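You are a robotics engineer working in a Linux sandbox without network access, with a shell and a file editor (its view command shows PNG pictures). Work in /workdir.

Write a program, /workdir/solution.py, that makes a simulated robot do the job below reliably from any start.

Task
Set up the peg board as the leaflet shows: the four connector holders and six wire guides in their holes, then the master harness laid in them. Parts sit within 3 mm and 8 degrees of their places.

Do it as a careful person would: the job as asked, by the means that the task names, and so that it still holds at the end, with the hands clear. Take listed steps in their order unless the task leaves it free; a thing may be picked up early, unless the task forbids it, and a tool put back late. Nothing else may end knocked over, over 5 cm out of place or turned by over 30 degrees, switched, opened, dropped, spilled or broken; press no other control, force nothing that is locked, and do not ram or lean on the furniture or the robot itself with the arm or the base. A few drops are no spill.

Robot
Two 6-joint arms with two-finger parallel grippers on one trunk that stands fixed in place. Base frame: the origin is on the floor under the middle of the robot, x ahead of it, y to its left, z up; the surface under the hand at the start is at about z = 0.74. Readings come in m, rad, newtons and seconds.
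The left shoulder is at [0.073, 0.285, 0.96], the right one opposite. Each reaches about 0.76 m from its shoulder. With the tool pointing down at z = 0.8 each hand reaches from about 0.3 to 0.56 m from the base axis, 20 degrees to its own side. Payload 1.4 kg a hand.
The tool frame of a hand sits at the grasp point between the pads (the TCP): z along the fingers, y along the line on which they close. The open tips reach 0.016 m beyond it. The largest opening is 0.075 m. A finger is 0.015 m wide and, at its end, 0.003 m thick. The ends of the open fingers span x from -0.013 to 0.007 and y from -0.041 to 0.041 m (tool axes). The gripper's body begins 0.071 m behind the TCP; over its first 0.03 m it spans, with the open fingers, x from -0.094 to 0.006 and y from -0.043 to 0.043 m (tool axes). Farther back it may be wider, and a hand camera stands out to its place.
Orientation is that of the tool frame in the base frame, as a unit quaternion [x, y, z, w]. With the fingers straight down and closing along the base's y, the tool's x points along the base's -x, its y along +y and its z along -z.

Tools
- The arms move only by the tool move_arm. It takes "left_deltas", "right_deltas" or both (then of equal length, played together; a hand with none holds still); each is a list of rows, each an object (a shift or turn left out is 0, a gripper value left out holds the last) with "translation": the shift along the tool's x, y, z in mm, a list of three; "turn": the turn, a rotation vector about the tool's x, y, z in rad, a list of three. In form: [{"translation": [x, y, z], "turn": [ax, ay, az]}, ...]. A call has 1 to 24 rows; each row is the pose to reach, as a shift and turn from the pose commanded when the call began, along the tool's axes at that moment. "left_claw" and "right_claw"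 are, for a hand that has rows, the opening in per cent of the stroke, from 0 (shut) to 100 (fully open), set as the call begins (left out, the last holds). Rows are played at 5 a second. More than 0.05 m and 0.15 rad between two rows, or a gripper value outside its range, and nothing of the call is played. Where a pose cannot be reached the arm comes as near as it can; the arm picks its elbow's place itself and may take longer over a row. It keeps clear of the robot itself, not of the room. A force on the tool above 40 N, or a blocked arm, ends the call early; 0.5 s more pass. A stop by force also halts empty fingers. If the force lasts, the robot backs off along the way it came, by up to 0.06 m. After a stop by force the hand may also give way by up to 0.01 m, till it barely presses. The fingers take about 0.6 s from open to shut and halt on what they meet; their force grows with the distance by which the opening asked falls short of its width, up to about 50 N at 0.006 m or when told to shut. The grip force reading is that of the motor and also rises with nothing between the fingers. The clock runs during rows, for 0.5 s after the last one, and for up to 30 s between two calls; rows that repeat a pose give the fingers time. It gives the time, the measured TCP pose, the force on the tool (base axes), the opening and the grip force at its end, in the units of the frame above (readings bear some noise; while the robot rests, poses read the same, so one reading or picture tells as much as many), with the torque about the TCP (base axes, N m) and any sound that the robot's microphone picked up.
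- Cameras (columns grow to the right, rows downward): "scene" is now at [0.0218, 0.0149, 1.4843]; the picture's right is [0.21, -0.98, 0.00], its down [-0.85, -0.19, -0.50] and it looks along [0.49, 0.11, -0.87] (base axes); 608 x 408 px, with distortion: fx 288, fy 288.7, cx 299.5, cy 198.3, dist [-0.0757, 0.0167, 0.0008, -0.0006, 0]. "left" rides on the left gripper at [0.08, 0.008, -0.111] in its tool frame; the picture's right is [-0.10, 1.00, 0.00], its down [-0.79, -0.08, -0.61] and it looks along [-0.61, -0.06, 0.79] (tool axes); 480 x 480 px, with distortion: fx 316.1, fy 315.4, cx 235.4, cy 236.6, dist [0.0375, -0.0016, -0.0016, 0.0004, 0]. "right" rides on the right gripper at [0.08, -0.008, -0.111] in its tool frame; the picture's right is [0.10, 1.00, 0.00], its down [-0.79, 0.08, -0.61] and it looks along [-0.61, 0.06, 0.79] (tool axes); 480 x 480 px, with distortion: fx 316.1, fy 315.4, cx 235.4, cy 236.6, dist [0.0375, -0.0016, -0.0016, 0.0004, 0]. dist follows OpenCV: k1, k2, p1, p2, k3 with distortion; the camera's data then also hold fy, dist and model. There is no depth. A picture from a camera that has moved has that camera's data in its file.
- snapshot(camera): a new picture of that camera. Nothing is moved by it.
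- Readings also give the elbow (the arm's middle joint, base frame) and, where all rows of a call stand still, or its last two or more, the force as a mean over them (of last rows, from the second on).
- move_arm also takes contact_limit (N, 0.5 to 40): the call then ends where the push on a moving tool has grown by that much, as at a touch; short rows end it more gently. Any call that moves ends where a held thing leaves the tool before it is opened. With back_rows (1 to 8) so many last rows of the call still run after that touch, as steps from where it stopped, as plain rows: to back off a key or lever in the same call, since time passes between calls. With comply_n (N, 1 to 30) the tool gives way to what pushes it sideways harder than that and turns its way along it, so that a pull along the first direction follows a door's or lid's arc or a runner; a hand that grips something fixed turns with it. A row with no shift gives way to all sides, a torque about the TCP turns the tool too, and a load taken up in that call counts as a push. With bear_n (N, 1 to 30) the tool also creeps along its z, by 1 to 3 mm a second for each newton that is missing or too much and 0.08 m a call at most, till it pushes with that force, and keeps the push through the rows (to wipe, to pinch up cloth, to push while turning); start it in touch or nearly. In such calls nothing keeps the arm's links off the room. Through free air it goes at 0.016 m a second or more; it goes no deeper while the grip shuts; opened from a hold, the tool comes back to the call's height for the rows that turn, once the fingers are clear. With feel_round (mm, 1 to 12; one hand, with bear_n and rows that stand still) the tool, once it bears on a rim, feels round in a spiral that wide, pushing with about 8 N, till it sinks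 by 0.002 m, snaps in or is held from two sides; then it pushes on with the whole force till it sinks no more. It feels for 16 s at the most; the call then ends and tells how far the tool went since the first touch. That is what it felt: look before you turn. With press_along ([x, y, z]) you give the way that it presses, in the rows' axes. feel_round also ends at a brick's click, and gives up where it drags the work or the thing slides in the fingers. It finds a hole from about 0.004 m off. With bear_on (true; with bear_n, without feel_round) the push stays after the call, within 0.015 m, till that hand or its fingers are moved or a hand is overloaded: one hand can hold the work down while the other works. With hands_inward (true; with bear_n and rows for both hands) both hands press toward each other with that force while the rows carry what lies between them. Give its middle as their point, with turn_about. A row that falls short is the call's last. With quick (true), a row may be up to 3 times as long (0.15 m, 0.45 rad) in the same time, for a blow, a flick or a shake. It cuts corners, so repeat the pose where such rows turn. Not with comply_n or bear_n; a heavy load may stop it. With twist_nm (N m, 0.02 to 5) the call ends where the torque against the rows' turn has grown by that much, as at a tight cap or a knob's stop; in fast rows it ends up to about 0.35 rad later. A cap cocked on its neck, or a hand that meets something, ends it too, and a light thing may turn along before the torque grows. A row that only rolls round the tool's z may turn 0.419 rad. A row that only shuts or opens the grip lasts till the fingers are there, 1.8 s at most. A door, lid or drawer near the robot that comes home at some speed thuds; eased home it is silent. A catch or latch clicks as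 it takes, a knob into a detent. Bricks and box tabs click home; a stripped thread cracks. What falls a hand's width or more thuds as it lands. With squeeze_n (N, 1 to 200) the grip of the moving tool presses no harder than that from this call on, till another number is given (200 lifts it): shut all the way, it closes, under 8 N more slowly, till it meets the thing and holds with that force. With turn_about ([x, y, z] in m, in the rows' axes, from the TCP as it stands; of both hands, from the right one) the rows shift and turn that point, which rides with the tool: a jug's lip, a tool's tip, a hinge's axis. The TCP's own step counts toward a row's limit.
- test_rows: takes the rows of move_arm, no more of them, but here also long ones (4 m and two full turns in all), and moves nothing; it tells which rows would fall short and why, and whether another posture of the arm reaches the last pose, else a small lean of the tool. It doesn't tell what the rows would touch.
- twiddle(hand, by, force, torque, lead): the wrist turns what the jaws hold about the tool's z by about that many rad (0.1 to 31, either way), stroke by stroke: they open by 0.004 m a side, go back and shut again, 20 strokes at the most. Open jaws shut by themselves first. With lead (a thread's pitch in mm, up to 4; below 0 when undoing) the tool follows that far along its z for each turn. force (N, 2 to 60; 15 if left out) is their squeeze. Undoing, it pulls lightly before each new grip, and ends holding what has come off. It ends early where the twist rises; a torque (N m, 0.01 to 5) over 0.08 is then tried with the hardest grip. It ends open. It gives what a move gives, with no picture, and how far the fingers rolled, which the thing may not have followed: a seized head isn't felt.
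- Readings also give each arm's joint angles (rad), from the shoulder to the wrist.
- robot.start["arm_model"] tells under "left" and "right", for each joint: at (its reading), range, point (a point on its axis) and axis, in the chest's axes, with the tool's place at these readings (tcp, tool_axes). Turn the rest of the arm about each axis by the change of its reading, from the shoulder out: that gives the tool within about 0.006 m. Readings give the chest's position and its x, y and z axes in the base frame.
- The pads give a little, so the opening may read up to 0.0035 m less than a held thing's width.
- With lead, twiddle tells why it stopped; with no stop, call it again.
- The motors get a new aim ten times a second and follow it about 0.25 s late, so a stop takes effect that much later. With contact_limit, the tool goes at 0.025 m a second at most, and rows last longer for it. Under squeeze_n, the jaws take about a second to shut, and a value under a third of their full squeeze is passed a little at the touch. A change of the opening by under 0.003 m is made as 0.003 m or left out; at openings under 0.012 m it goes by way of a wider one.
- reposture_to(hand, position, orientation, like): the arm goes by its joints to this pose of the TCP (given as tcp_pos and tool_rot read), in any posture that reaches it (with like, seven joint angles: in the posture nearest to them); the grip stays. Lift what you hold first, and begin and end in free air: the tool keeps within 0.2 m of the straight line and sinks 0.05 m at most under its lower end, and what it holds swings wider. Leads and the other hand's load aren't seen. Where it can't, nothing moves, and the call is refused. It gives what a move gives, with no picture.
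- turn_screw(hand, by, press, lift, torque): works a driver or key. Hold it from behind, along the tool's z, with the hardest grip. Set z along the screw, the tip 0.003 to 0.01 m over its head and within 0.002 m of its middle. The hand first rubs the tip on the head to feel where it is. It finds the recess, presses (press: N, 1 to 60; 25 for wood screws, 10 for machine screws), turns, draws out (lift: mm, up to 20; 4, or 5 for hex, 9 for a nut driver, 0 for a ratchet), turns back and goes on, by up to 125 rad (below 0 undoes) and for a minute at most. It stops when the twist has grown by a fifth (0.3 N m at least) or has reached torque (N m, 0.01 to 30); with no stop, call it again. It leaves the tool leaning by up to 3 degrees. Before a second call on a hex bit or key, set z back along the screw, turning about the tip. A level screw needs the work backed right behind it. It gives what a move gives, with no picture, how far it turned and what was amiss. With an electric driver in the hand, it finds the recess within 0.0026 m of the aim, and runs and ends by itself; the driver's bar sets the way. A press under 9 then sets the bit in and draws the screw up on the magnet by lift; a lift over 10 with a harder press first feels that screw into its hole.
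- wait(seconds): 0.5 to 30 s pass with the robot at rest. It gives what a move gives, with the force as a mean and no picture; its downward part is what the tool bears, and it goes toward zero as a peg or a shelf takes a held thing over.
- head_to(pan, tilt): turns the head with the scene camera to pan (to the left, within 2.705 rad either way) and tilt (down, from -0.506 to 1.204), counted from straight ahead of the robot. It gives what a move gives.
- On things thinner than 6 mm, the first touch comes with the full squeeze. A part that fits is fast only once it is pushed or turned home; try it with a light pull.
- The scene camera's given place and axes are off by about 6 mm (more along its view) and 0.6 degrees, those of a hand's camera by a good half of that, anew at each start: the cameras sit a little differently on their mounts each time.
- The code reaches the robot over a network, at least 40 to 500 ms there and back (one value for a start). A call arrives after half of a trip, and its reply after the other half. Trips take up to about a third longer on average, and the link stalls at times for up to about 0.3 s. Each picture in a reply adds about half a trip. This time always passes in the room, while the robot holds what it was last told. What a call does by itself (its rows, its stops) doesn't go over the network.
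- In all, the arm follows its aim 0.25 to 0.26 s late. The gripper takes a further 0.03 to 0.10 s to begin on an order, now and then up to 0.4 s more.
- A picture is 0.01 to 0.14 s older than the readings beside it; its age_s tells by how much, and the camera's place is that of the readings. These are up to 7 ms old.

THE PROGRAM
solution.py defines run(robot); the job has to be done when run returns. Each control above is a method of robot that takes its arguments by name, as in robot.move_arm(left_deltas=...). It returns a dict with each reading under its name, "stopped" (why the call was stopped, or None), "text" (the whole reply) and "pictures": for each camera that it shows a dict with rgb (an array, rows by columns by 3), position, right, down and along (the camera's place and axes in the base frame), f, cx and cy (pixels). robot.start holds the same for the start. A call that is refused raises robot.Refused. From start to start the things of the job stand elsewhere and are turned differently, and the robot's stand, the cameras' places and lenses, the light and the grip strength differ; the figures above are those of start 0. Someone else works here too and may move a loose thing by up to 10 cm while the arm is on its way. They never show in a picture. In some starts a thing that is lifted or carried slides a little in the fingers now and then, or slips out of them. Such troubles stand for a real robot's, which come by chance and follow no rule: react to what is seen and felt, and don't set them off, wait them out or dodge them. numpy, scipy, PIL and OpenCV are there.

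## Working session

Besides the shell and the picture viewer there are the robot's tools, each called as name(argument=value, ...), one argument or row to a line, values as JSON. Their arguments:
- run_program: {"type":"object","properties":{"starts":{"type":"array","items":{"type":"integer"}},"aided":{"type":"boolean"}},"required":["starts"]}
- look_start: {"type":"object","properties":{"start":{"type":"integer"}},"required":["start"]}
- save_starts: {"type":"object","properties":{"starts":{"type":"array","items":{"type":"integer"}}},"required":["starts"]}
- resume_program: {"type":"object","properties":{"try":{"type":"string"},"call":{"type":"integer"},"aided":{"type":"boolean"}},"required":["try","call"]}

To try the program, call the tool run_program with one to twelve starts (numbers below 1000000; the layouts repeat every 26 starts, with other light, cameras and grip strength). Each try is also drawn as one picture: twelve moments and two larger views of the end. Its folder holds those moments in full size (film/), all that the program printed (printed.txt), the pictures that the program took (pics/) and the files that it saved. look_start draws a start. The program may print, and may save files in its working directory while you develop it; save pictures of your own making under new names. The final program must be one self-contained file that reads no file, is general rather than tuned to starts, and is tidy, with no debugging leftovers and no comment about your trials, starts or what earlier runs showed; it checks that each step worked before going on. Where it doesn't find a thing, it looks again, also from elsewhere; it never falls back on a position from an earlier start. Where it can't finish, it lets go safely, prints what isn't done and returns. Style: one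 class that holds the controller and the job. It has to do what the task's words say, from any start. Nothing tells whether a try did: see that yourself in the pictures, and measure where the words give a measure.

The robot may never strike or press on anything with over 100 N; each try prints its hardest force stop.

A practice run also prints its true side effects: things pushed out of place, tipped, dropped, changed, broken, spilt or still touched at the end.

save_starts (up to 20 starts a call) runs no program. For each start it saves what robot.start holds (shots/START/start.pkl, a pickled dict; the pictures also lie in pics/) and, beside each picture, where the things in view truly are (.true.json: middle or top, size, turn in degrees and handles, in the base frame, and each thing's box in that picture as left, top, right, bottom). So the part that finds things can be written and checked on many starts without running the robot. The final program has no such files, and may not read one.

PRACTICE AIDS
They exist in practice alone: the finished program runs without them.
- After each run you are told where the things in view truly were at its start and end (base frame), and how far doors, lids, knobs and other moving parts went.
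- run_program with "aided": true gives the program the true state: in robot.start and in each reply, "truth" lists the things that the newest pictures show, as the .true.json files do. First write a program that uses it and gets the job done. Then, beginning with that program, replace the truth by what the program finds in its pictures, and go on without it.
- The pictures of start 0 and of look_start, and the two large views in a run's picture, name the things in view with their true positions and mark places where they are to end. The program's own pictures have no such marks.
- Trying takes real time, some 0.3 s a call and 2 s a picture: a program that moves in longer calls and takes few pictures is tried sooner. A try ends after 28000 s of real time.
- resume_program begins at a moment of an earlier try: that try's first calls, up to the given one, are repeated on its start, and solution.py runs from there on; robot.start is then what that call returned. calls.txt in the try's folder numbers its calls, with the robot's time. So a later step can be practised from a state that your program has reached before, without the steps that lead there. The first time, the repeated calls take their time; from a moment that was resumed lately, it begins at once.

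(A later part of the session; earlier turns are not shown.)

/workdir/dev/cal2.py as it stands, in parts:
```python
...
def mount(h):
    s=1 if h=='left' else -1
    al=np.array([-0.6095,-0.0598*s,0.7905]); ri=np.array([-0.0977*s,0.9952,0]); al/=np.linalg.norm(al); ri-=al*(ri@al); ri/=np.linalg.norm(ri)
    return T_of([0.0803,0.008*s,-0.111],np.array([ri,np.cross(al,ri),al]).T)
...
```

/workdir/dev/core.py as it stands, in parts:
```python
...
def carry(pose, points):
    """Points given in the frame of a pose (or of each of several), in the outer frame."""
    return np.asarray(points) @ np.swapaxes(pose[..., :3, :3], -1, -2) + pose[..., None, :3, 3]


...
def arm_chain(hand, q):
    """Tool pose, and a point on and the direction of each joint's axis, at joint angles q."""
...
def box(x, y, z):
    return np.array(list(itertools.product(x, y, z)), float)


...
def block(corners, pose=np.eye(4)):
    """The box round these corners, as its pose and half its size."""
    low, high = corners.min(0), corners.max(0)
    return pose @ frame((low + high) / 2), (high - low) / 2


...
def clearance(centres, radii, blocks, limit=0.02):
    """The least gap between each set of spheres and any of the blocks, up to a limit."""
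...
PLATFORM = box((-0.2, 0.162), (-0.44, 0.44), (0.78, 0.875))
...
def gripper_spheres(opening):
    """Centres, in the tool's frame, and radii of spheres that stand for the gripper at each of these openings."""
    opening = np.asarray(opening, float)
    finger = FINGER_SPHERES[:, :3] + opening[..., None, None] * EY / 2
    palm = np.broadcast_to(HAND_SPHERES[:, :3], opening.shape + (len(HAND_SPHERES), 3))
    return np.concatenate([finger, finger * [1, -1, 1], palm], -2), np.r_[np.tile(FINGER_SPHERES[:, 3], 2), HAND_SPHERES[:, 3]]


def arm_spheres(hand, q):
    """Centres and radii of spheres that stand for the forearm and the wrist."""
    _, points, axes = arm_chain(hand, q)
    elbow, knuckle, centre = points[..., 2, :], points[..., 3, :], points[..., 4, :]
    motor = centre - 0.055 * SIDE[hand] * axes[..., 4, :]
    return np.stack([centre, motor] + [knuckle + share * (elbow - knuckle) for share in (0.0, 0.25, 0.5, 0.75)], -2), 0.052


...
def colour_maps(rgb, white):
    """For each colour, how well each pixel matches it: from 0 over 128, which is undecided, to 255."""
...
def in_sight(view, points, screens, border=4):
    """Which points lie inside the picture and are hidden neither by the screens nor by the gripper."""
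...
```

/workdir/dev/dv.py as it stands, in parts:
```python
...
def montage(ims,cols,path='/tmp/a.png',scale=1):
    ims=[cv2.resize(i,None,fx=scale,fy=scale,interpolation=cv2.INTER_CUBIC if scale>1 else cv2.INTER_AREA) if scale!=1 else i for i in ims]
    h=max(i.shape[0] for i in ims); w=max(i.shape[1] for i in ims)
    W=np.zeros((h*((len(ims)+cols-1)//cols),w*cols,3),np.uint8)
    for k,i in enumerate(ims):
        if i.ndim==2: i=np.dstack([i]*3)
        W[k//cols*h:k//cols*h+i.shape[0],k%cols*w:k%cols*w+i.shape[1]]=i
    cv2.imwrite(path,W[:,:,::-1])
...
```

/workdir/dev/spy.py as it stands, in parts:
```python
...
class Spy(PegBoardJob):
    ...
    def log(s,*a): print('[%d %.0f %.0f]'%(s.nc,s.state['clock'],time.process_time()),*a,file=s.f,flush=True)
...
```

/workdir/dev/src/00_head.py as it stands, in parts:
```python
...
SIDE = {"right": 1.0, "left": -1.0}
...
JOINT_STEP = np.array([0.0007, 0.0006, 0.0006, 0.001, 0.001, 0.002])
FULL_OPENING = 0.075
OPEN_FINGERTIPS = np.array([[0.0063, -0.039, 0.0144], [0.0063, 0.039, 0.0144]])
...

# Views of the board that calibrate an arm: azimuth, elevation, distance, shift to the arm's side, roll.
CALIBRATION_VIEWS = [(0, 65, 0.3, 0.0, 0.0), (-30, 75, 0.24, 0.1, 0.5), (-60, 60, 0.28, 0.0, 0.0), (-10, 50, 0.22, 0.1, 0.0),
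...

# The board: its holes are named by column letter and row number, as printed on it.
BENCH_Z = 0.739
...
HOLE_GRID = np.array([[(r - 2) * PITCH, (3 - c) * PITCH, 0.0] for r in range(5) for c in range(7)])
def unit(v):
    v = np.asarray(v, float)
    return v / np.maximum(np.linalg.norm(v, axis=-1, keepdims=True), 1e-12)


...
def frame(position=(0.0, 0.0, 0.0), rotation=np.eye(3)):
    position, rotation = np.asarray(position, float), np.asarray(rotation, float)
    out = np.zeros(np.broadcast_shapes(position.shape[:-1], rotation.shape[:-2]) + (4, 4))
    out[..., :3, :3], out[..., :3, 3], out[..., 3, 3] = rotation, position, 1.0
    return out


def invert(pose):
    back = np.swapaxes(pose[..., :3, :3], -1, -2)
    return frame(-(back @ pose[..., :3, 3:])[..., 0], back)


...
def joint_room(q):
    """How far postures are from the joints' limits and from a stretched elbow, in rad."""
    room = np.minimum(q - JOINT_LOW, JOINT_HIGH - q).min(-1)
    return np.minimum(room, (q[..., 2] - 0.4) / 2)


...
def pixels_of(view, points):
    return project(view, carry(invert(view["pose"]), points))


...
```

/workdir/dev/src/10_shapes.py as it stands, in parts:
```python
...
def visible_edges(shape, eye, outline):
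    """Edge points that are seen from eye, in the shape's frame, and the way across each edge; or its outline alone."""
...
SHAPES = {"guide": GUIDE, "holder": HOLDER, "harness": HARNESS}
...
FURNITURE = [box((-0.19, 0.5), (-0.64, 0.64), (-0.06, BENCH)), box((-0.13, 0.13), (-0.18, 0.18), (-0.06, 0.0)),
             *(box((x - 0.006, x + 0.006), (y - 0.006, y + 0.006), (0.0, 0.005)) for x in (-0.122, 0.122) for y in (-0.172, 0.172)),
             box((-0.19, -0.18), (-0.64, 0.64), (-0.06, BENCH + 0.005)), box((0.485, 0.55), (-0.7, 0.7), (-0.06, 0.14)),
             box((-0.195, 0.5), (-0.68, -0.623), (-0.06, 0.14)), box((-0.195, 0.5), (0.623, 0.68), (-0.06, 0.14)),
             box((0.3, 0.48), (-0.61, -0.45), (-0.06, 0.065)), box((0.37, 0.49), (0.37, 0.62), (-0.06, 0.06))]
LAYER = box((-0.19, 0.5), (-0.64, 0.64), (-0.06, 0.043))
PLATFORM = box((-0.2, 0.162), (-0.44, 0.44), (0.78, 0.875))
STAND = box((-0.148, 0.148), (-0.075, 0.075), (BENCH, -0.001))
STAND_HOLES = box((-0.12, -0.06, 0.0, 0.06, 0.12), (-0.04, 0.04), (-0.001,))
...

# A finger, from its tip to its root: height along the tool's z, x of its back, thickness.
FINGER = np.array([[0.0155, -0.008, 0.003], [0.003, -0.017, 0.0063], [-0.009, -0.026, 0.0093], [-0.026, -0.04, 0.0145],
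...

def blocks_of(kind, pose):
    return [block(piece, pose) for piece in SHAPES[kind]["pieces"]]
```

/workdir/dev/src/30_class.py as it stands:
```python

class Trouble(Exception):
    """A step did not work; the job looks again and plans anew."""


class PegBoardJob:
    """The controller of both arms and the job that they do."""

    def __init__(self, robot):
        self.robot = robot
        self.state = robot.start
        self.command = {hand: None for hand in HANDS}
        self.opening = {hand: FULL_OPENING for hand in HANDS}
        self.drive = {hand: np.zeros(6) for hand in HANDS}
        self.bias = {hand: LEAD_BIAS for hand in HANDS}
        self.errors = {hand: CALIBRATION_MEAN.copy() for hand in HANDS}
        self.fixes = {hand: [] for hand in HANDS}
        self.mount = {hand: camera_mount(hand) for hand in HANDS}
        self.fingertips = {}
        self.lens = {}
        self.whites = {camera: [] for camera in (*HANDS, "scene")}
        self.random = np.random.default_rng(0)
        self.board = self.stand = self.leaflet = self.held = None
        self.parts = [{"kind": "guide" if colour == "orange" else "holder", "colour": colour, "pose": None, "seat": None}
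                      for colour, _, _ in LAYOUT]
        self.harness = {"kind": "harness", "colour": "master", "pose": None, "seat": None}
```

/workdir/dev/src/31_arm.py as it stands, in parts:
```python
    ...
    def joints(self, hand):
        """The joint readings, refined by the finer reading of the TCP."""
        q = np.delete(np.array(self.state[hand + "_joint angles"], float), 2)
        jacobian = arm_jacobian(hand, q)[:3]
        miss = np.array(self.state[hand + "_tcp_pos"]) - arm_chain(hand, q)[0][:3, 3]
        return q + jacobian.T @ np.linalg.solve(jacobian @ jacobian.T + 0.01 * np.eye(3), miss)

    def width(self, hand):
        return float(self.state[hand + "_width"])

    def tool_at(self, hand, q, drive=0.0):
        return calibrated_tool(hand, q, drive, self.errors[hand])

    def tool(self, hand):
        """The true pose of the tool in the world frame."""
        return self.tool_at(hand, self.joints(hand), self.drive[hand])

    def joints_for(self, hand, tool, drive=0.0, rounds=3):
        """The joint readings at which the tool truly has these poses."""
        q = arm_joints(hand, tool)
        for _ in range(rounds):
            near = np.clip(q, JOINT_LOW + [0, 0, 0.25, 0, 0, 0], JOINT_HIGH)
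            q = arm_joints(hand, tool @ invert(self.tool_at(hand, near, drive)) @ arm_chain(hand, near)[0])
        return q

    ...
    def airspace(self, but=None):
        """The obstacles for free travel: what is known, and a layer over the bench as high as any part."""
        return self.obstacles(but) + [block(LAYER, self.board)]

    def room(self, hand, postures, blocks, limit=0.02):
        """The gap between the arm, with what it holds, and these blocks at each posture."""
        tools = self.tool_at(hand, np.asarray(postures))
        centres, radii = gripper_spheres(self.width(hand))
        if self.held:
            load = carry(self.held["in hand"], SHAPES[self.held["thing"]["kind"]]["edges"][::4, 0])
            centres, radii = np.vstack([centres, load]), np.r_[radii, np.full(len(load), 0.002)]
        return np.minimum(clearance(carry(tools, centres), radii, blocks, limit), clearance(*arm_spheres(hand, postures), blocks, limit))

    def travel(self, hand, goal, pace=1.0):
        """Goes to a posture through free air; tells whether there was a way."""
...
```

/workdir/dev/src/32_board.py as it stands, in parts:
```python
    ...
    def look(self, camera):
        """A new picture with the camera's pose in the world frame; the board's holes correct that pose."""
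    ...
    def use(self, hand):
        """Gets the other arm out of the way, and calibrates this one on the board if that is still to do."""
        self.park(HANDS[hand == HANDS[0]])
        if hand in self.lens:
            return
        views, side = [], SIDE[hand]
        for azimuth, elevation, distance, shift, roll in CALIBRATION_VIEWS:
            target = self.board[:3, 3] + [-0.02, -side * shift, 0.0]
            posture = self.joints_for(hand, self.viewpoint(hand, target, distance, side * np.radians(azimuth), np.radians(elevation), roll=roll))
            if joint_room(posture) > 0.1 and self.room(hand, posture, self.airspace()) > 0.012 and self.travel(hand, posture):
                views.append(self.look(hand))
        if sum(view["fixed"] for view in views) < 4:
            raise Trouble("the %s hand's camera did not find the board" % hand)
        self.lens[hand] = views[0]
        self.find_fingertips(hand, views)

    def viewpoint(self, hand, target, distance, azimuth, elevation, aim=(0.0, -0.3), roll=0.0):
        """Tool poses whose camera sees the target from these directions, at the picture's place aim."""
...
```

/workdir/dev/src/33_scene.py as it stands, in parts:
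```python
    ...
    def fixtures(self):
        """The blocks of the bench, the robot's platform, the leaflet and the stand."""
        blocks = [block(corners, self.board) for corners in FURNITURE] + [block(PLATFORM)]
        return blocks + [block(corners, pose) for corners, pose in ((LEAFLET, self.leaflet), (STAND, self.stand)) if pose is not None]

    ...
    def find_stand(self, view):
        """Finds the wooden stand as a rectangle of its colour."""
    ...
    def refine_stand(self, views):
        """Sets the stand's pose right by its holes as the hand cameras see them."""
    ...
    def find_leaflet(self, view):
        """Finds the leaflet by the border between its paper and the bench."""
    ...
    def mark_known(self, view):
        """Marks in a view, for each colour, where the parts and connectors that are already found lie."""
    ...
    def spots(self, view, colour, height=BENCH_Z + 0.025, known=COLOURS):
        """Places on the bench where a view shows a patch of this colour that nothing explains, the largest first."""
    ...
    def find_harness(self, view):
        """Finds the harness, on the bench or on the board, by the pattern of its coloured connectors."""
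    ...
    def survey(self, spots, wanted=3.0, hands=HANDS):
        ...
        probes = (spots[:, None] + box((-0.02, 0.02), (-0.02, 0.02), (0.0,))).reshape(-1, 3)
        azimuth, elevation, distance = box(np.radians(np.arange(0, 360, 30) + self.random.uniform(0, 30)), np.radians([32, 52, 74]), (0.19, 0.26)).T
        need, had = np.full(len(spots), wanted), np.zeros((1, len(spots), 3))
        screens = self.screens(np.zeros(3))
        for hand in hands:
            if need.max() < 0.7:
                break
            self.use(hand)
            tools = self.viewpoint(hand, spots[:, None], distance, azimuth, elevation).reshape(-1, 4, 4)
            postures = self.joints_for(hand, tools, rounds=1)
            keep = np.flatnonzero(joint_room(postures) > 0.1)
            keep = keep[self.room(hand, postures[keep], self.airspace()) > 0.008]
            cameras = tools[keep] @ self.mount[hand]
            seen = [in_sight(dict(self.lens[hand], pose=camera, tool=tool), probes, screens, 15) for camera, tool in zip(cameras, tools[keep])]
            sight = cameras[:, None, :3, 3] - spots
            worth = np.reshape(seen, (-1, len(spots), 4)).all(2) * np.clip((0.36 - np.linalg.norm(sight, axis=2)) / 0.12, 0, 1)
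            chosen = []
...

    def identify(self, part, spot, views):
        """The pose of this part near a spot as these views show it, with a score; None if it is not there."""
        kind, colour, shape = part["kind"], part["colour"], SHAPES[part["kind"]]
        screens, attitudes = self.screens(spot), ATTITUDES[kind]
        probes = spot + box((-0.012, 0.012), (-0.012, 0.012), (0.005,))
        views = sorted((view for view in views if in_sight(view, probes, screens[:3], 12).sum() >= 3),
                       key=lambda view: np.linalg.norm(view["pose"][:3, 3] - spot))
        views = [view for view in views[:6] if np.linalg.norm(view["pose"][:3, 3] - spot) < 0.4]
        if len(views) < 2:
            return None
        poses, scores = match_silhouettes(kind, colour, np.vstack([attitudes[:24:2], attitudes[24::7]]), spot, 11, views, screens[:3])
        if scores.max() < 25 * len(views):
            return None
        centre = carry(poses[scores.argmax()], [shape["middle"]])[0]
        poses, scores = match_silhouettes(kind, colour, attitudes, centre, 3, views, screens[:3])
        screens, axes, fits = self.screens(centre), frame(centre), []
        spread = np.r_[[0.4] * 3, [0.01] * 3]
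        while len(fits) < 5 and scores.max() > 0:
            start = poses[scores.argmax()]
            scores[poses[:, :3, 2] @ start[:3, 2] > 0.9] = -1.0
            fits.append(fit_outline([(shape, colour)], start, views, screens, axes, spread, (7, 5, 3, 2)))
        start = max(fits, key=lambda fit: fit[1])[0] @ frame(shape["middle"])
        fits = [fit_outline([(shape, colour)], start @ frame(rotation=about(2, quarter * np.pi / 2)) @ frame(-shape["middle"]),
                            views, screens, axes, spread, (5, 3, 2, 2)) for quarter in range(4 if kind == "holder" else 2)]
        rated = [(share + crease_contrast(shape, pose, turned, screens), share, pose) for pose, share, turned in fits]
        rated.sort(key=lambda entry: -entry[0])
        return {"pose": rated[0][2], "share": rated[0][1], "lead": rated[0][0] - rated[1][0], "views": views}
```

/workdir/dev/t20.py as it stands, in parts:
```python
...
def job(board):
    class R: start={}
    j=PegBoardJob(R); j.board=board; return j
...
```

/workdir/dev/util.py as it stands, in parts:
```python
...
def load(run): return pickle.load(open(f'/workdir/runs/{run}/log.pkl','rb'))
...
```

```bash
cd /workdir/dev; cat > t21.py <<'EOF'
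from dv import *
import re
O=pickle.load(open('/workdir/runs/015_start5/probe.pkl','rb'))
Q=[];Y=[];B=[]
for q,t in O:
    m=re.search(r"\(row (\d+): the arm would meet",t)
    if m:
        k=int(m[1])-1
        if k>0: B.append((q[k-1]+q[k])/2); Q+=list(q[:k+1]); Y+=[0]*k+[1]
    elif 'every' in t: Q+=list(q); Y+=[0]*len(q)
Q,Y,B=map(np.array,(Q,Y,B))
def gaps(q,blocks):
    T=arm_chain('right',q)[0]; c,r=gripper_spheres(0.075)
    return np.minimum(clearance(carry(T,c),r,blocks,0.2),clearance(*arm_spheres('right',q),blocks,0.2))
if __name__=='__main__':
  g=gaps(B,[block(PLATFORM)]); print(len(B),'platform gap at boundary',np.percentile(g,[0,5,25,50,75,90,95,100])*1000)
  T,P,A=arm_chain('right',B); c,r=gripper_spheres(0.075); C=carry(T,c)
  rad=np.hypot(C[...,0]-0.06,C[...,1]+0.3)-r; i=rad.argmin(1)
  for k in np.argsort(-g)[:110:3]:
    cam=carry(T[k],[[0.087,0,-0.119]])[0]; print('%.0f'%(g[k]*1000),B[k].round(2),'tcp',T[k,:3,3].round(3),'cam',cam.round(3),'wr',P[k,4].round(3),'minr %.3f z %.3f'%(rad[k,i[k]],C[k,i[k],2]),c[i[k]].round(2))
EOF
python3 t21.py
```

```text
297 platform gap at boundary [-36.4104 -19.5851  -9.3475  -4.6181   0.3773  24.824   37.798   68.3401]
68 [-0.11 -0.34  2.5   0.75  1.67 -0.12] tcp [ 0.24  -0.342  0.882] cam [ 0.128 -0.328  0.977] wr [ 0.245 -0.321  1.052] minr 0.051 z 0.976 [ 0.09  0.01 -0.12]
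59 [ 0.3  -0.8   2.67  0.48  1.48  0.26] tcp [ 0.266 -0.209  0.933] cam [ 0.124 -0.241  0.957] wr [ 0.189 -0.26   1.078] minr 0.062 z 0.955 [ 0.09 -0.01 -0.12]
52 [-0.13 -0.43  2.5   0.85  1.41 -0.26] tcp [ 0.225 -0.306  0.892] cam [ 0.113 -0.333  0.984] wr [ 0.228 -0.322  1.063] minr 0.037 z 0.985 [ 0.09  0.01 -0.12]
46 [ 0.08 -0.72  2.46  1.37  2.22  1.86] tcp [ 0.182 -0.357  0.946] cam [ 0.194 -0.217  0.992] wr [ 0.159 -0.292  1.104] minr 0.055 z 0.988 [-0.01 -0.06 -0.06]
39 [ 0.8  -0.51  2.39  0.99  1.51  0.15] tcp [ 0.162 -0.17   0.929] cam [ 0.078 -0.248  1.022] wr [ 0.173 -0.183  1.101] minr 0.030 z 1.022 [ 0.09 -0.01 -0.12]
38 [0.03 0.04 2.54 0.6  1.36 0.08] tcp [ 0.219 -0.256  0.814] cam [ 0.137 -0.277  0.935] wr [ 0.27  -0.293  0.974] minr 0.057 z 0.934 [ 0.09 -0.01 -0.12]
34 [-1.24 -0.7   2.72  0.39  1.02 -0.07] tcp [ 0.208 -0.469  0.918] cam [ 0.102 -0.368  0.933] wr [ 0.108 -0.437  1.054] minr 0.058 z 0.936 [ 0.09  0.01 -0.12]
32 [ 0.01 -1.41  2.94  0.71  1.26  1.48] tcp [ 0.23  -0.205  0.935] cam [ 0.115 -0.161  1.015] wr [ 0.12  -0.299  1.027] minr 0.020 z 1.029 [-0.04  0.   -0.17]
31 [-0.1  -0.1   2.43  0.9   2.16  0.03] tcp [ 0.2   -0.405  0.889] cam [ 0.13  -0.33   0.994] wr [ 0.266 -0.32   1.023] minr 0.053 z 0.990 [ 0.09  0.01 -0.12]
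28 [ 0.22 -1.08  2.71  0.97  1.27 -1.66] tcp [ 0.219 -0.256  0.921] cam [ 0.208 -0.38   1.001] wr [ 0.132 -0.284  1.067] minr 0.035 z 1.070 [-0.04  0.   -0.17]
25 [ 0.91 -0.3   2.61  1.25  2.26 -0.84] tcp [ 0.201 -0.332  0.937] cam [ 0.183 -0.314  1.082] wr [ 0.142 -0.195  1.023] minr 0.055 z 0.952 [-0.04  0.06 -0.06]
21 [ 1.13 -0.66  2.72  0.44  2.1  -0.18] tcp [ 0.225 -0.163  0.909] cam [ 0.126 -0.264  0.947] wr [ 0.123 -0.167  1.047] minr 0.051 z 0.943 [ 0.09  0.01 -0.12]
18 [ 0.16 -0.99  2.81  0.68  2.19  0.65] tcp [ 0.228 -0.348  0.902] cam [ 0.116 -0.253  0.914] wr [ 0.154 -0.285  1.044] minr 0.045 z 0.914 [ 0.09 -0.01 -0.12]
17 [ 0.9  -0.91  2.73  0.77  1.98 -0.36] tcp [ 0.212 -0.237  0.911] cam [ 0.115 -0.329  0.971] wr [ 0.123 -0.22   1.057] minr 0.034 z 0.967 [ 0.09  0.01 -0.12]
15 [ 0.18 -0.51  2.53  1.14  1.68 -1.78] tcp [ 0.211 -0.335  0.903] cam [ 0.244 -0.401  1.031] wr [ 0.193 -0.275  1.064] minr 0.063 z 0.961 [-0.08  0.06 -0.06]
14 [ 0.27 -0.96  2.67  1.03  1.41  1.38] tcp [ 0.175 -0.196  0.921] cam [ 0.093 -0.151  1.035] wr [ 0.141 -0.277  1.069] minr 0.046 z 1.073 [-0.04  0.   -0.17]
13 [-0.1   0.13  2.38  0.93  1.69  0.02] tcp [ 0.191 -0.333  0.843] cam [ 0.145 -0.311  0.982] wr [ 0.283 -0.323  0.988] minr 0.064 z 0.981 [ 0.09  0.01 -0.12]
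11 [ 0.17  0.06  2.61  0.61  2.08 -0.13] tcp [ 0.202 -0.363  0.824] cam [ 0.123 -0.327  0.944] wr [ 0.248 -0.267  0.959] minr 0.043 z 0.940 [ 0.09  0.01 -0.12]
8 [ 0.17 -0.46  2.53  0.98  1.27 -0.46] tcp [ 0.184 -0.247  0.892] cam [ 0.11  -0.333  0.986] wr [ 0.212 -0.274  1.06 ] minr 0.031 z 0.987 [ 0.09  0.01 -0.12]
6 [-0.26 -0.03  2.72  0.43  1.65 -0.2 ] tcp [ 0.183 -0.355  0.79 ] cam [ 0.096 -0.341  0.908] wr [ 0.227 -0.345  0.956] minr 0.028 z 0.907 [ 0.09  0.01 -0.12]
5 [0.08 0.1  2.64 0.52 1.12 0.23] tcp [ 0.185 -0.208  0.808] cam [ 0.116 -0.248  0.933] wr [ 0.249 -0.285  0.948] minr 0.050 z 0.929 [ 0.09 -0.01 -0.12]
4 [ 1.48 -0.43  2.46  1.01  2.08  0.64] tcp [ 0.132 -0.163  0.909] cam [ 0.022 -0.23   0.981] wr [ 0.076 -0.137  1.07 ] minr 0.052 z 0.984 [ 0.09 -0.01 -0.12]
2 [-0.1   0.01  2.42  0.98  1.25  0.62] tcp [ 0.201 -0.237  0.87 ] cam [ 0.169 -0.223  1.014] wr [ 0.268 -0.321  1.005] minr 0.102 z 0.910 [ 0.01 -0.06 -0.05]
1 [-0.56  0.13  2.51  0.8   1.17  0.9 ] tcp [ 0.225 -0.289  0.839] cam [ 0.224 -0.27   0.985] wr [ 0.231 -0.407  0.964] minr 0.102 z 0.899 [ 0.01 -0.06 -0.06]
1 [ 0.04  0.02  2.59  0.71  2.06 -0.12] tcp [ 0.182 -0.379  0.836] cam [ 0.114 -0.334  0.959] wr [ 0.247 -0.293  0.97 ] minr 0.038 z 0.955 [ 0.09  0.01 -0.12]
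0 [ 0.35  0.16  2.56  0.46  1.1  -0.85] tcp [ 0.213 -0.196  0.785] cam [ 0.199 -0.32   0.864] wr [ 0.262 -0.227  0.947] minr 0.112 z 0.867 [ 0.09  0.01 -0.12]
0 [ 0.92  0.68  1.96  0.85  1.57 -0.38] tcp [ 0.214 -0.122  0.768] cam [ 0.219 -0.17   0.908] wr [ 0.259 -0.037  0.91 ] minr 0.180 z 0.909 [ 0.09  0.01 -0.12]
-0 [ 0.25 -0.53  2.95  0.26  1.61 -1.51] tcp [ 0.265 -0.298  0.83 ] cam [ 0.228 -0.393  0.937] wr [ 0.183 -0.268  0.978] minr 0.088 z 0.982 [-0.04  0.   -0.17]
-0 [ 0.42  0.25  2.45  0.72  1.48 -0.99] tcp [ 0.209 -0.257  0.793] cam [ 0.229 -0.339  0.913] wr [ 0.264 -0.208  0.948] minr 0.112 z 0.854 [ 0.01  0.06 -0.05]
-1 [ 0.64  0.11  2.53  0.45  1.51 -0.64] tcp [ 0.225 -0.197  0.793] cam [ 0.201 -0.289  0.905] wr [ 0.238 -0.167  0.962] minr 0.113 z 0.905 [ 0.09  0.01 -0.12]
-1 [-0.44  0.2   2.45  0.75  1.6   0.89] tcp [ 0.21  -0.337  0.805] cam [ 0.22  -0.264  0.933] wr [ 0.261 -0.395  0.959] minr 0.112 z 0.864 [ 0.01 -0.06 -0.05]
-1 [-0.31  0.14  2.81  0.04  1.75 -1.66] tcp [ 0.231 -0.43   0.766] cam [ 0.2   -0.487  0.898] wr [ 0.226 -0.352  0.92 ] minr 0.124 z 0.805 [-0.08  0.06 -0.06]
-2 [ 0.33 -0.11  2.85  0.05  0.92 -1.08] tcp [ 0.229 -0.168  0.798] cam [ 0.22  -0.312  0.829] wr [ 0.219 -0.245  0.951] minr 0.131 z 0.954 [-0.04  0.   -0.17]
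-2 [ 0.81  0.48  2.15  0.5   1.08 -0.24] tcp [ 0.201 -0.052  0.785] cam [ 0.195 -0.166  0.879] wr [ 0.279 -0.071  0.937] minr 0.167 z 0.882 [ 0.09  0.01 -0.12]
-2 [ 0.62  0.13  2.55  0.53  1.79 -1.48] tcp [ 0.268 -0.247  0.804] cam [ 0.303 -0.296  0.939] wr [ 0.234 -0.176  0.956] minr 0.144 z 0.857 [-0.05  0.06 -0.06]
-2 [ 0.43  0.1   2.72  0.33  1.97 -0.23] tcp [ 0.215 -0.311  0.787] cam [ 0.127 -0.32   0.905] wr [ 0.224 -0.225  0.935] minr 0.043 z 0.902 [ 0.09  0.01 -0.12]
-2 [-0.34 -0.29  2.98 -0.3   1.53  0.58] tcp [ 0.299 -0.352  0.82 ] cam [ 0.186 -0.267  0.858] wr [ 0.208 -0.353  0.965] minr 0.103 z 0.855 [ 0.09 -0.01 -0.12]
```

```bash
cd /workdir/dev; cat > t22.py <<'EOF'
from t21 import *
T=arm_chain('right',B)[0]
for px,pz,cx,cy,cz in [(0.162,0.875,0.125,0.06,1.06),(0.162,0.875,0.13,0.06,1.08),(0.165,0.88,0.135,0.065,1.1),(0.168,0.885,0.135,0.07,1.1)]:
    bl=[block(box((-0.2,px),(-0.44,0.44),(0.78,pz))),block(box((0,cx),(-0.3-cy,-0.3+cy),(0.8,cz)))]
    def gaps(q):
        T=arm_chain('right',q)[0]; c,r=gripper_spheres(0.075); a,ra=arm_spheres('right',q)
        return np.minimum(clearance(carry(T,c),r,bl,0.2),clearance(a[...,:2,:],ra,bl,0.2))
    g=gaps(B); print(np.percentile(g,[0,5,25,50,75,90,95,99,100]).round(4)*1000,'low',np.percentile(g[T[:,2,3]<0.84],[0,25,50,75,95,100]).round(4)*1000)
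for k in np.argsort(-g)[:4]: print(g[k],B[k],T[k,:3,3])
EOF
python3 t22.py
```

```text
[-57.  -36.1 -20.5 -10.1  -4.8  -1.9   0.    2.2  19. ] low [-48.2 -12.3  -7.4  -3.4  -0.2   1.5]
[-62.  -41.  -22.4 -10.7  -4.9  -1.9  -0.1   2.2  19. ] low [-48.2 -14.2  -7.4  -3.4  -0.4   1.5]
[-67.  -46.2 -27.3 -14.   -8.2  -4.8  -3.3  -0.8  14. ] low [-53.2 -17.5 -10.7  -7.1  -3.5  -1.5]
[-69.5 -46.8 -29.8 -17.2 -11.5  -7.5  -6.   -4.5   9. ] low [-58.2 -20.  -14.  -10.2  -6.2  -4.5]
0.008962987081517592 [ 1.7248  0.0284  2.2537  1.1875  2.0665 -0.4423] [ 0.1321 -0.1405  0.9222]
-0.0034149799661629798 [-0.2635  0.3659  2.2845  0.8875  2.1012 -0.7084] [ 0.1994 -0.4503  0.8445]
-0.003797956314734797 [-0.0992  0.0145  2.4213  0.9756  1.2479  0.6242] [ 0.2014 -0.2365  0.8705]
-0.0044809777938252665 [-0.8754  0.2005  2.5355  0.4986  0.9777  0.3423] [ 0.246  -0.3587  0.8183]
```

```bash
cd /workdir/dev; python3 - <<'EOF'
p='/workdir/dev/src/10_shapes.py'; s=open(p).read()
s=s.replace('PLATFORM = box((-0.2, 0.162), (-0.44, 0.44), (0.78, 0.875))\n','')
s=s.replace('''# A finger, from its tip''','''# The robot's own body, in its base frame: the platform, the head's pole and the two shoulders.
TRUNK = [block(box((-0.2, 0.162), (-0.44, 0.44), (0.78, 0.875))), block(box((-0.07, 0.075), (-0.075, 0.075), (0.8, 1.5))),
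         *(block(box((0.0, 0.13), (y - 0.06, y + 0.06), (0.8, 1.08))) for y in (-0.3, 0.3))]

# A finger, from its tip''')
s=s.replace('''def blocks_of(kind, pose):''','''def trunk_gap(hand, q):
    """The gap between the hand and the robot's own body at these postures."""
    centres, radii = gripper_spheres(FULL_OPENING)
    wrist, radius = arm_spheres(hand, q)
    keep = (centres[:, 2] < -0.03) | (np.arange(len(centres)) % 5 == 0)
    return np.minimum(clearance(carry(arm_chain(hand, q)[0], centres[keep]), radii[keep], TRUNK), clearance(wrist[..., :2, :], radius, TRUNK))


def blocks_of(kind, pose):''')
open(p,'w').write(s)
p='/workdir/dev/src/33_scene.py'; s=open(p).read()
s=s.replace("for corners in FURNITURE] + [block(PLATFORM)]","for corners in FURNITURE]").replace("the robot's platform, ","")
open(p,'w').write(s)
p='/workdir/dev/src/31_arm.py'; s=open(p).read()
s=s.replace('''        tools = self.tool_at(hand, np.asarray(postures))
''','''        postures = np.asarray(postures)
''').replace('''        return np.minimum(clearance(carry(tools, centres), radii, blocks, limit), clearance(*arm_spheres(hand, postures), blocks, limit))
''','''        return np.min([clearance(carry(self.tool_at(hand, postures), centres), radii, blocks),
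                       clearance(*arm_spheres(hand, postures), blocks), trunk_gap(hand, postures)], 0)
''').replace("def room(self, hand, postures, blocks, limit=0.02)","def room(self, hand, postures, blocks)")
open(p,'w').write(s)
p='/workdir/dev/src/00_head.py'; s=open(p).read()
a=s.index('# Views of the board that calibrate'); b=s.index('# The board: its holes'); s=s[:a]+s[b:]
open(p,'w').write(s)
p='/workdir/dev/src/32_board.py'; s=open(p).read()
a=s.index('        views, side = [], SIDE[hand]'); b=s.index('        if sum(view["fixed"] for view in views) < 4')
s=s[:a]+'''        targets = carry(self.board, box((-0.03,), (-0.1, 0.0, 0.1), (0.0,)))
        azimuth, elevation, distance, roll = box(np.radians(np.arange(-150, 151, 30)), np.radians([32, 50, 68, 82]),
                                                 (0.22, 0.29, 0.36), (-0.45, 0.0, 0.45)).T
        postures, tools = self.vantages(hand, self.viewpoint(hand, targets[:, None], distance, azimuth, elevation, roll=roll), 0.025)
        counts = np.array([self.would_see(hand, tool, carry(self.board, HOLE_GRID), []).sum() for tool in tools])
        postures, counts = postures[counts >= 16], counts[counts >= 16]
        chosen = list(postures[np.argsort(np.abs(postures - np.median(postures, 0)).sum(1) - 0.1 * counts)[:1]])
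        while 0 < len(chosen) < 9:
            chosen.append(postures[np.linalg.norm((postures[:, None] - chosen) * JOINT_WEIGHT, axis=2).min(1).argmax()])
        views = self.tour(hand, chosen[:1]) + self.tour(hand, chosen[1:])
'''+s[b:]
s=s.replace('''        if hand in self.lens:
            return
''','''        if hand in self.calibrated:
            return
''').replace("        self.lens[hand] = views[0]\n","        self.calibrated.add(hand)\n")
s+='''
    def vantages(self, hand, tools, gap=0.008):
        """Those of these tool poses that the arm can take in free air, with their postures."""
        tools = tools.reshape(-1, 4, 4)
        postures = self.joints_for(hand, tools, rounds=1)
        keep = np.flatnonzero(joint_room(postures) > 0.1)
        keep = keep[self.room(hand, postures[keep], self.airspace()) > min(gap, 0.019)]
        return postures[keep], tools[keep]

    def would_see(self, hand, tool, points, screens):
        """Which points the hand's camera would see from this pose of the tool."""
        view = dict(self.robot.start["pictures"][hand], pose=tool @ self.mount[hand], tool=tool, width=self.width(hand))
        return in_sight(view, points, screens, 15)

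    def tour(self, hand, postures):
        """Takes a picture at each of these postures, the nearest first."""
        postures, views = list(postures), []
        while postures:
            posture = postures.pop(np.abs((np.array(postures) - self.joints(hand)) * JOINT_WEIGHT).max(1).argmin())
            if self.travel(hand, posture):
                views.append(self.look(hand))
        return views
'''
s=s.replace("roll=roll), 0.025)","roll=roll), 0.019)").replace("> min(gap, 0.019)]","> gap]")
open(p,'w').write(s)
p='/workdir/dev/src/00_head.py'; s=open(p).read()
s=s.replace("FULL_OPENING =","JOINT_WEIGHT = np.array([1.5, 1.5, 1.5, 1.0, 1.0, 0.6])\nFULL_OPENING =",1)
open(p,'w').write(s)
p='/workdir/dev/src/30_class.py'; s=open(p).read()
s=s.replace("self.lens = {}","self.calibrated = set()")
open(p,'w').write(s)
p='/workdir/dev/src/33_scene.py'; s=open(p).read()
a=s.index('            tools = self.viewpoint(hand, spots[:, None]'); b=s.index('    def identify(')
s=s[:a]+'''            postures, tools = self.vantages(hand, self.viewpoint(hand, spots[:, None], distance, azimuth, elevation))
            seen = np.reshape([self.would_see(hand, tool, probes, screens) for tool in tools], (-1, len(spots), 4)).all(2)
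            sight = (tools @ self.mount[hand])[:, None, :3, 3] - spots
            worth, chosen = seen * np.clip((0.36 - np.linalg.norm(sight, axis=2)) / 0.12, 0, 1), []
            while len(postures):
                closest = np.arccos(np.clip((unit(sight)[:, None] * had).sum(3).max(1), -1, 1))
                gains = np.minimum(worth * np.minimum(closest / 0.7, 1), need)
                best = gains.sum(1).argmax()
                if gains[best].sum() < 0.4:
                    break
                need, had = need - gains[best], np.vstack([had, [unit(sight[best]) * (gains[best, :, None] > 0.3)]])
                chosen.append(postures[best])
            views += self.tour(hand, chosen)
        return views

'''+s[b:]
open(p,'w').write(s)
EOF
python3 build.py spy.py exp6.py; cat > t23.py <<'EOF'
from t20 import *
import sys,re
def load(run):
    L=open(f'/workdir/runs/{run}/log.txt').read(); a=L.split('SURVEY')[1].split('DONE')[0]
    ids=[int(x) for x in re.findall(r'view (\d+)',a)]
    def V(i):
        v=view(run,i); v['maps']=colour_maps(v['rgb'],v['white']); return v
    sc=V(2); j=job(sc['board']); j.find_stand(sc); j.find_leaflet(sc); j.find_harness(sc)
    vs=[v for v in map(V,ids) if v['camera']=='right' or 0]
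    bc=j.board[:3,3]; tb=np.array([round((bc[0]+0.02)/0.05)*0.05-0.02,round((bc[1]-0.025)/0.05)*0.05+0.025,0.761]); W=j.board@frame(-tb)
    return j,sc,vs,W,sc['truth']
def overlay(part,v,S=3,half=42):
    shape,T=SHAPES[part['kind']],part['pose']; c=np.round(pixels_of(v,carry(T,[shape['middle']]))[0])
    im=cv2.resize(cv2.getRectSubPix(v['rgb'],(2*half+1,)*2,tuple(map(float,c))),None,fx=S,fy=S,interpolation=cv2.INTER_CUBIC)
    im=(255*(im/255.)**0.8).astype(np.uint8)
    P,_=visible_edges(shape,carry(invert(T),v['pose'][None,:3,3])[0],False)
    for p in pixels_of(v,carry(T,P)): cv2.circle(im,tuple(np.round(((p-c+half+.5)*S-.5)*8).astype(int)),3,(255,255,255),-1,cv2.LINE_AA,3)
    return im[::-1,::-1].copy()
def compare(part,W,truth):
    shape,T=SHAPES[part['kind']],invert(W)@part['pose']; c=carry(T,[shape['middle']])[0]
    t=min([t for t in truth if part['kind'] in t['name']],key=lambda t:np.linalg.norm(t['centre']-c))
    return 'err %s low %.1f tilt %.0f/%d yaw %.0f/%.0f'%(np.round((c-t['centre'])*1000,1),1000*(carry(part['pose'],shape['corners'])[:,2].min()-BENCH_Z),np.degrees(np.arccos(T[2,2])),t['tilt'],np.degrees(np.arctan2(T[1,0],T[0,0])),t['yaw'])
if __name__=='__main__':
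  ims=[]
  for run in sys.argv[1:]:
    j,sc,vs,W,truth=load(run); s0=j.stand; j.refine_stand(vs); st=[t for t in truth if 'stand' in t['name']][0]
    print(run,'stand err',np.round((carry(invert(W),s0[None,:3,3])[0]-st['centre'])[:2]*1000,1),np.round((carry(invert(W),j.stand[None,:3,3])[0]-st['centre'])[:2]*1000,1))
    for part in j.parts:
        for v in vs+[sc]: j.mark_known(v)
        for sp in j.spots(sc,part['colour']):
            t=time.time(); r=j.identify(part,sp,vs)
            if r is None: print(part['colour'],'none',sp); continue
            part['pose']=r['pose']; print(' %-6s n%d share %.2f lead %.2f'%(part['colour'],len(r['views']),r['share'],r['lead']),compare(part,W,truth),'t %.1f'%(time.time()-t)); ims+=[overlay(part,v) for v in r['views'][:2]]
            break
  montage(ims,8,scale=0.95)
EOF
python3 t23.py 014_start0 014_start2
```

```text
014_start0 stand err [-1.  1.] [0.2 0.3]
 blue   n5 share 0.89 lead 0.31 err [-0.5  1.2 -0.3] low -0.4 tilt 90/90 yaw -174/-85 t 0.8
 red    n5 share 0.87 lead 0.29 err [-0.1  0.9 -0.1] low -0.2 tilt 90/90 yaw -112/69 t 1.0
 yellow n6 share 0.84 lead 0.29 err [-1.4  0.3  0.4] low 0.7 tilt 46/46 yaw -64/-64 t 1.0
 green  n4 share 0.60 lead 0.15 err [0.3 0.8 0.3] low 0.8 tilt 49/48 yaw -165/-165 t 0.6
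 orange n5 share 0.86 lead 0.83 err [-0.4 -0.2  0.2] low 0.4 tilt 63/62 yaw 91/-90 t 0.4
 orange n4 share 0.89 lead 1.28 err [ 0.2  0.6 -0.1] low -0.1 tilt 0/0 yaw 80/-100 t 0.4
 orange n5 share 0.89 lead 0.97 err [0.2 0.4 0.1] low 0.1 tilt 0/0 yaw -145/35 t 0.4
 orange n6 share 0.87 lead 0.95 err [-1.   0.9  0.1] low 0.1 tilt 0/0 yaw -51/-51 t 0.5
 orange n5 share 0.85 lead 1.07 err [-1.   1.   0.2] low 0.1 tilt 1/0 yaw -51/-52 t 0.5
 orange n6 share 0.87 lead 1.15 err [-0.8  0.1  0.1] low 0.1 tilt 0/0 yaw 97/-83 t 0.6
014_start2 stand err [-1.  1.] [0.5 0.1]
 blue   n4 share 0.93 lead 0.36 err [1.4 0.9 1. ] low 0.9 tilt 90/90 yaw 31/-92 t 0.5
 red    n6 share 0.83 lead 0.23 err [ 2.4 -0.2 -1.8] low -1.9 tilt 2/0 yaw -26/-26 t 0.7
 yellow n5 share 0.81 lead 0.21 err [ 0.4  1.3 -1.1] low -1.1 tilt 1/0 yaw -135/-134 t 0.7
 orange n4 share 0.87 lead 1.09 err [0.5 0.4 1.6] low 1.6 tilt 0/0 yaw 95/-85 t 0.3
 orange n6 share 0.91 lead 1.20 err [0.2 0.5 1.5] low 1.4 tilt 0/0 yaw -162/18 t 0.4
 orange n4 share 0.89 lead 1.01 err [-0.2  0.4  0.2] low 0.2 tilt 0/0 yaw -125/-125 t 0.3
 orange n6 share 0.89 lead 1.14 err [ 0.3  0.8 -0.6] low -0.7 tilt 0/0 yaw 99/99 t 0.5
 orange n4 share 0.79 lead 0.88 err [0.1 0.2 1.9] low 1.7 tilt 89/90 yaw 21/-159 t 0.4
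 orange n6 share 0.91 lead 1.18 err [-0.6  0.5  0.4] low 0.4 tilt 0/0 yaw -105/-104 t 0.5
```

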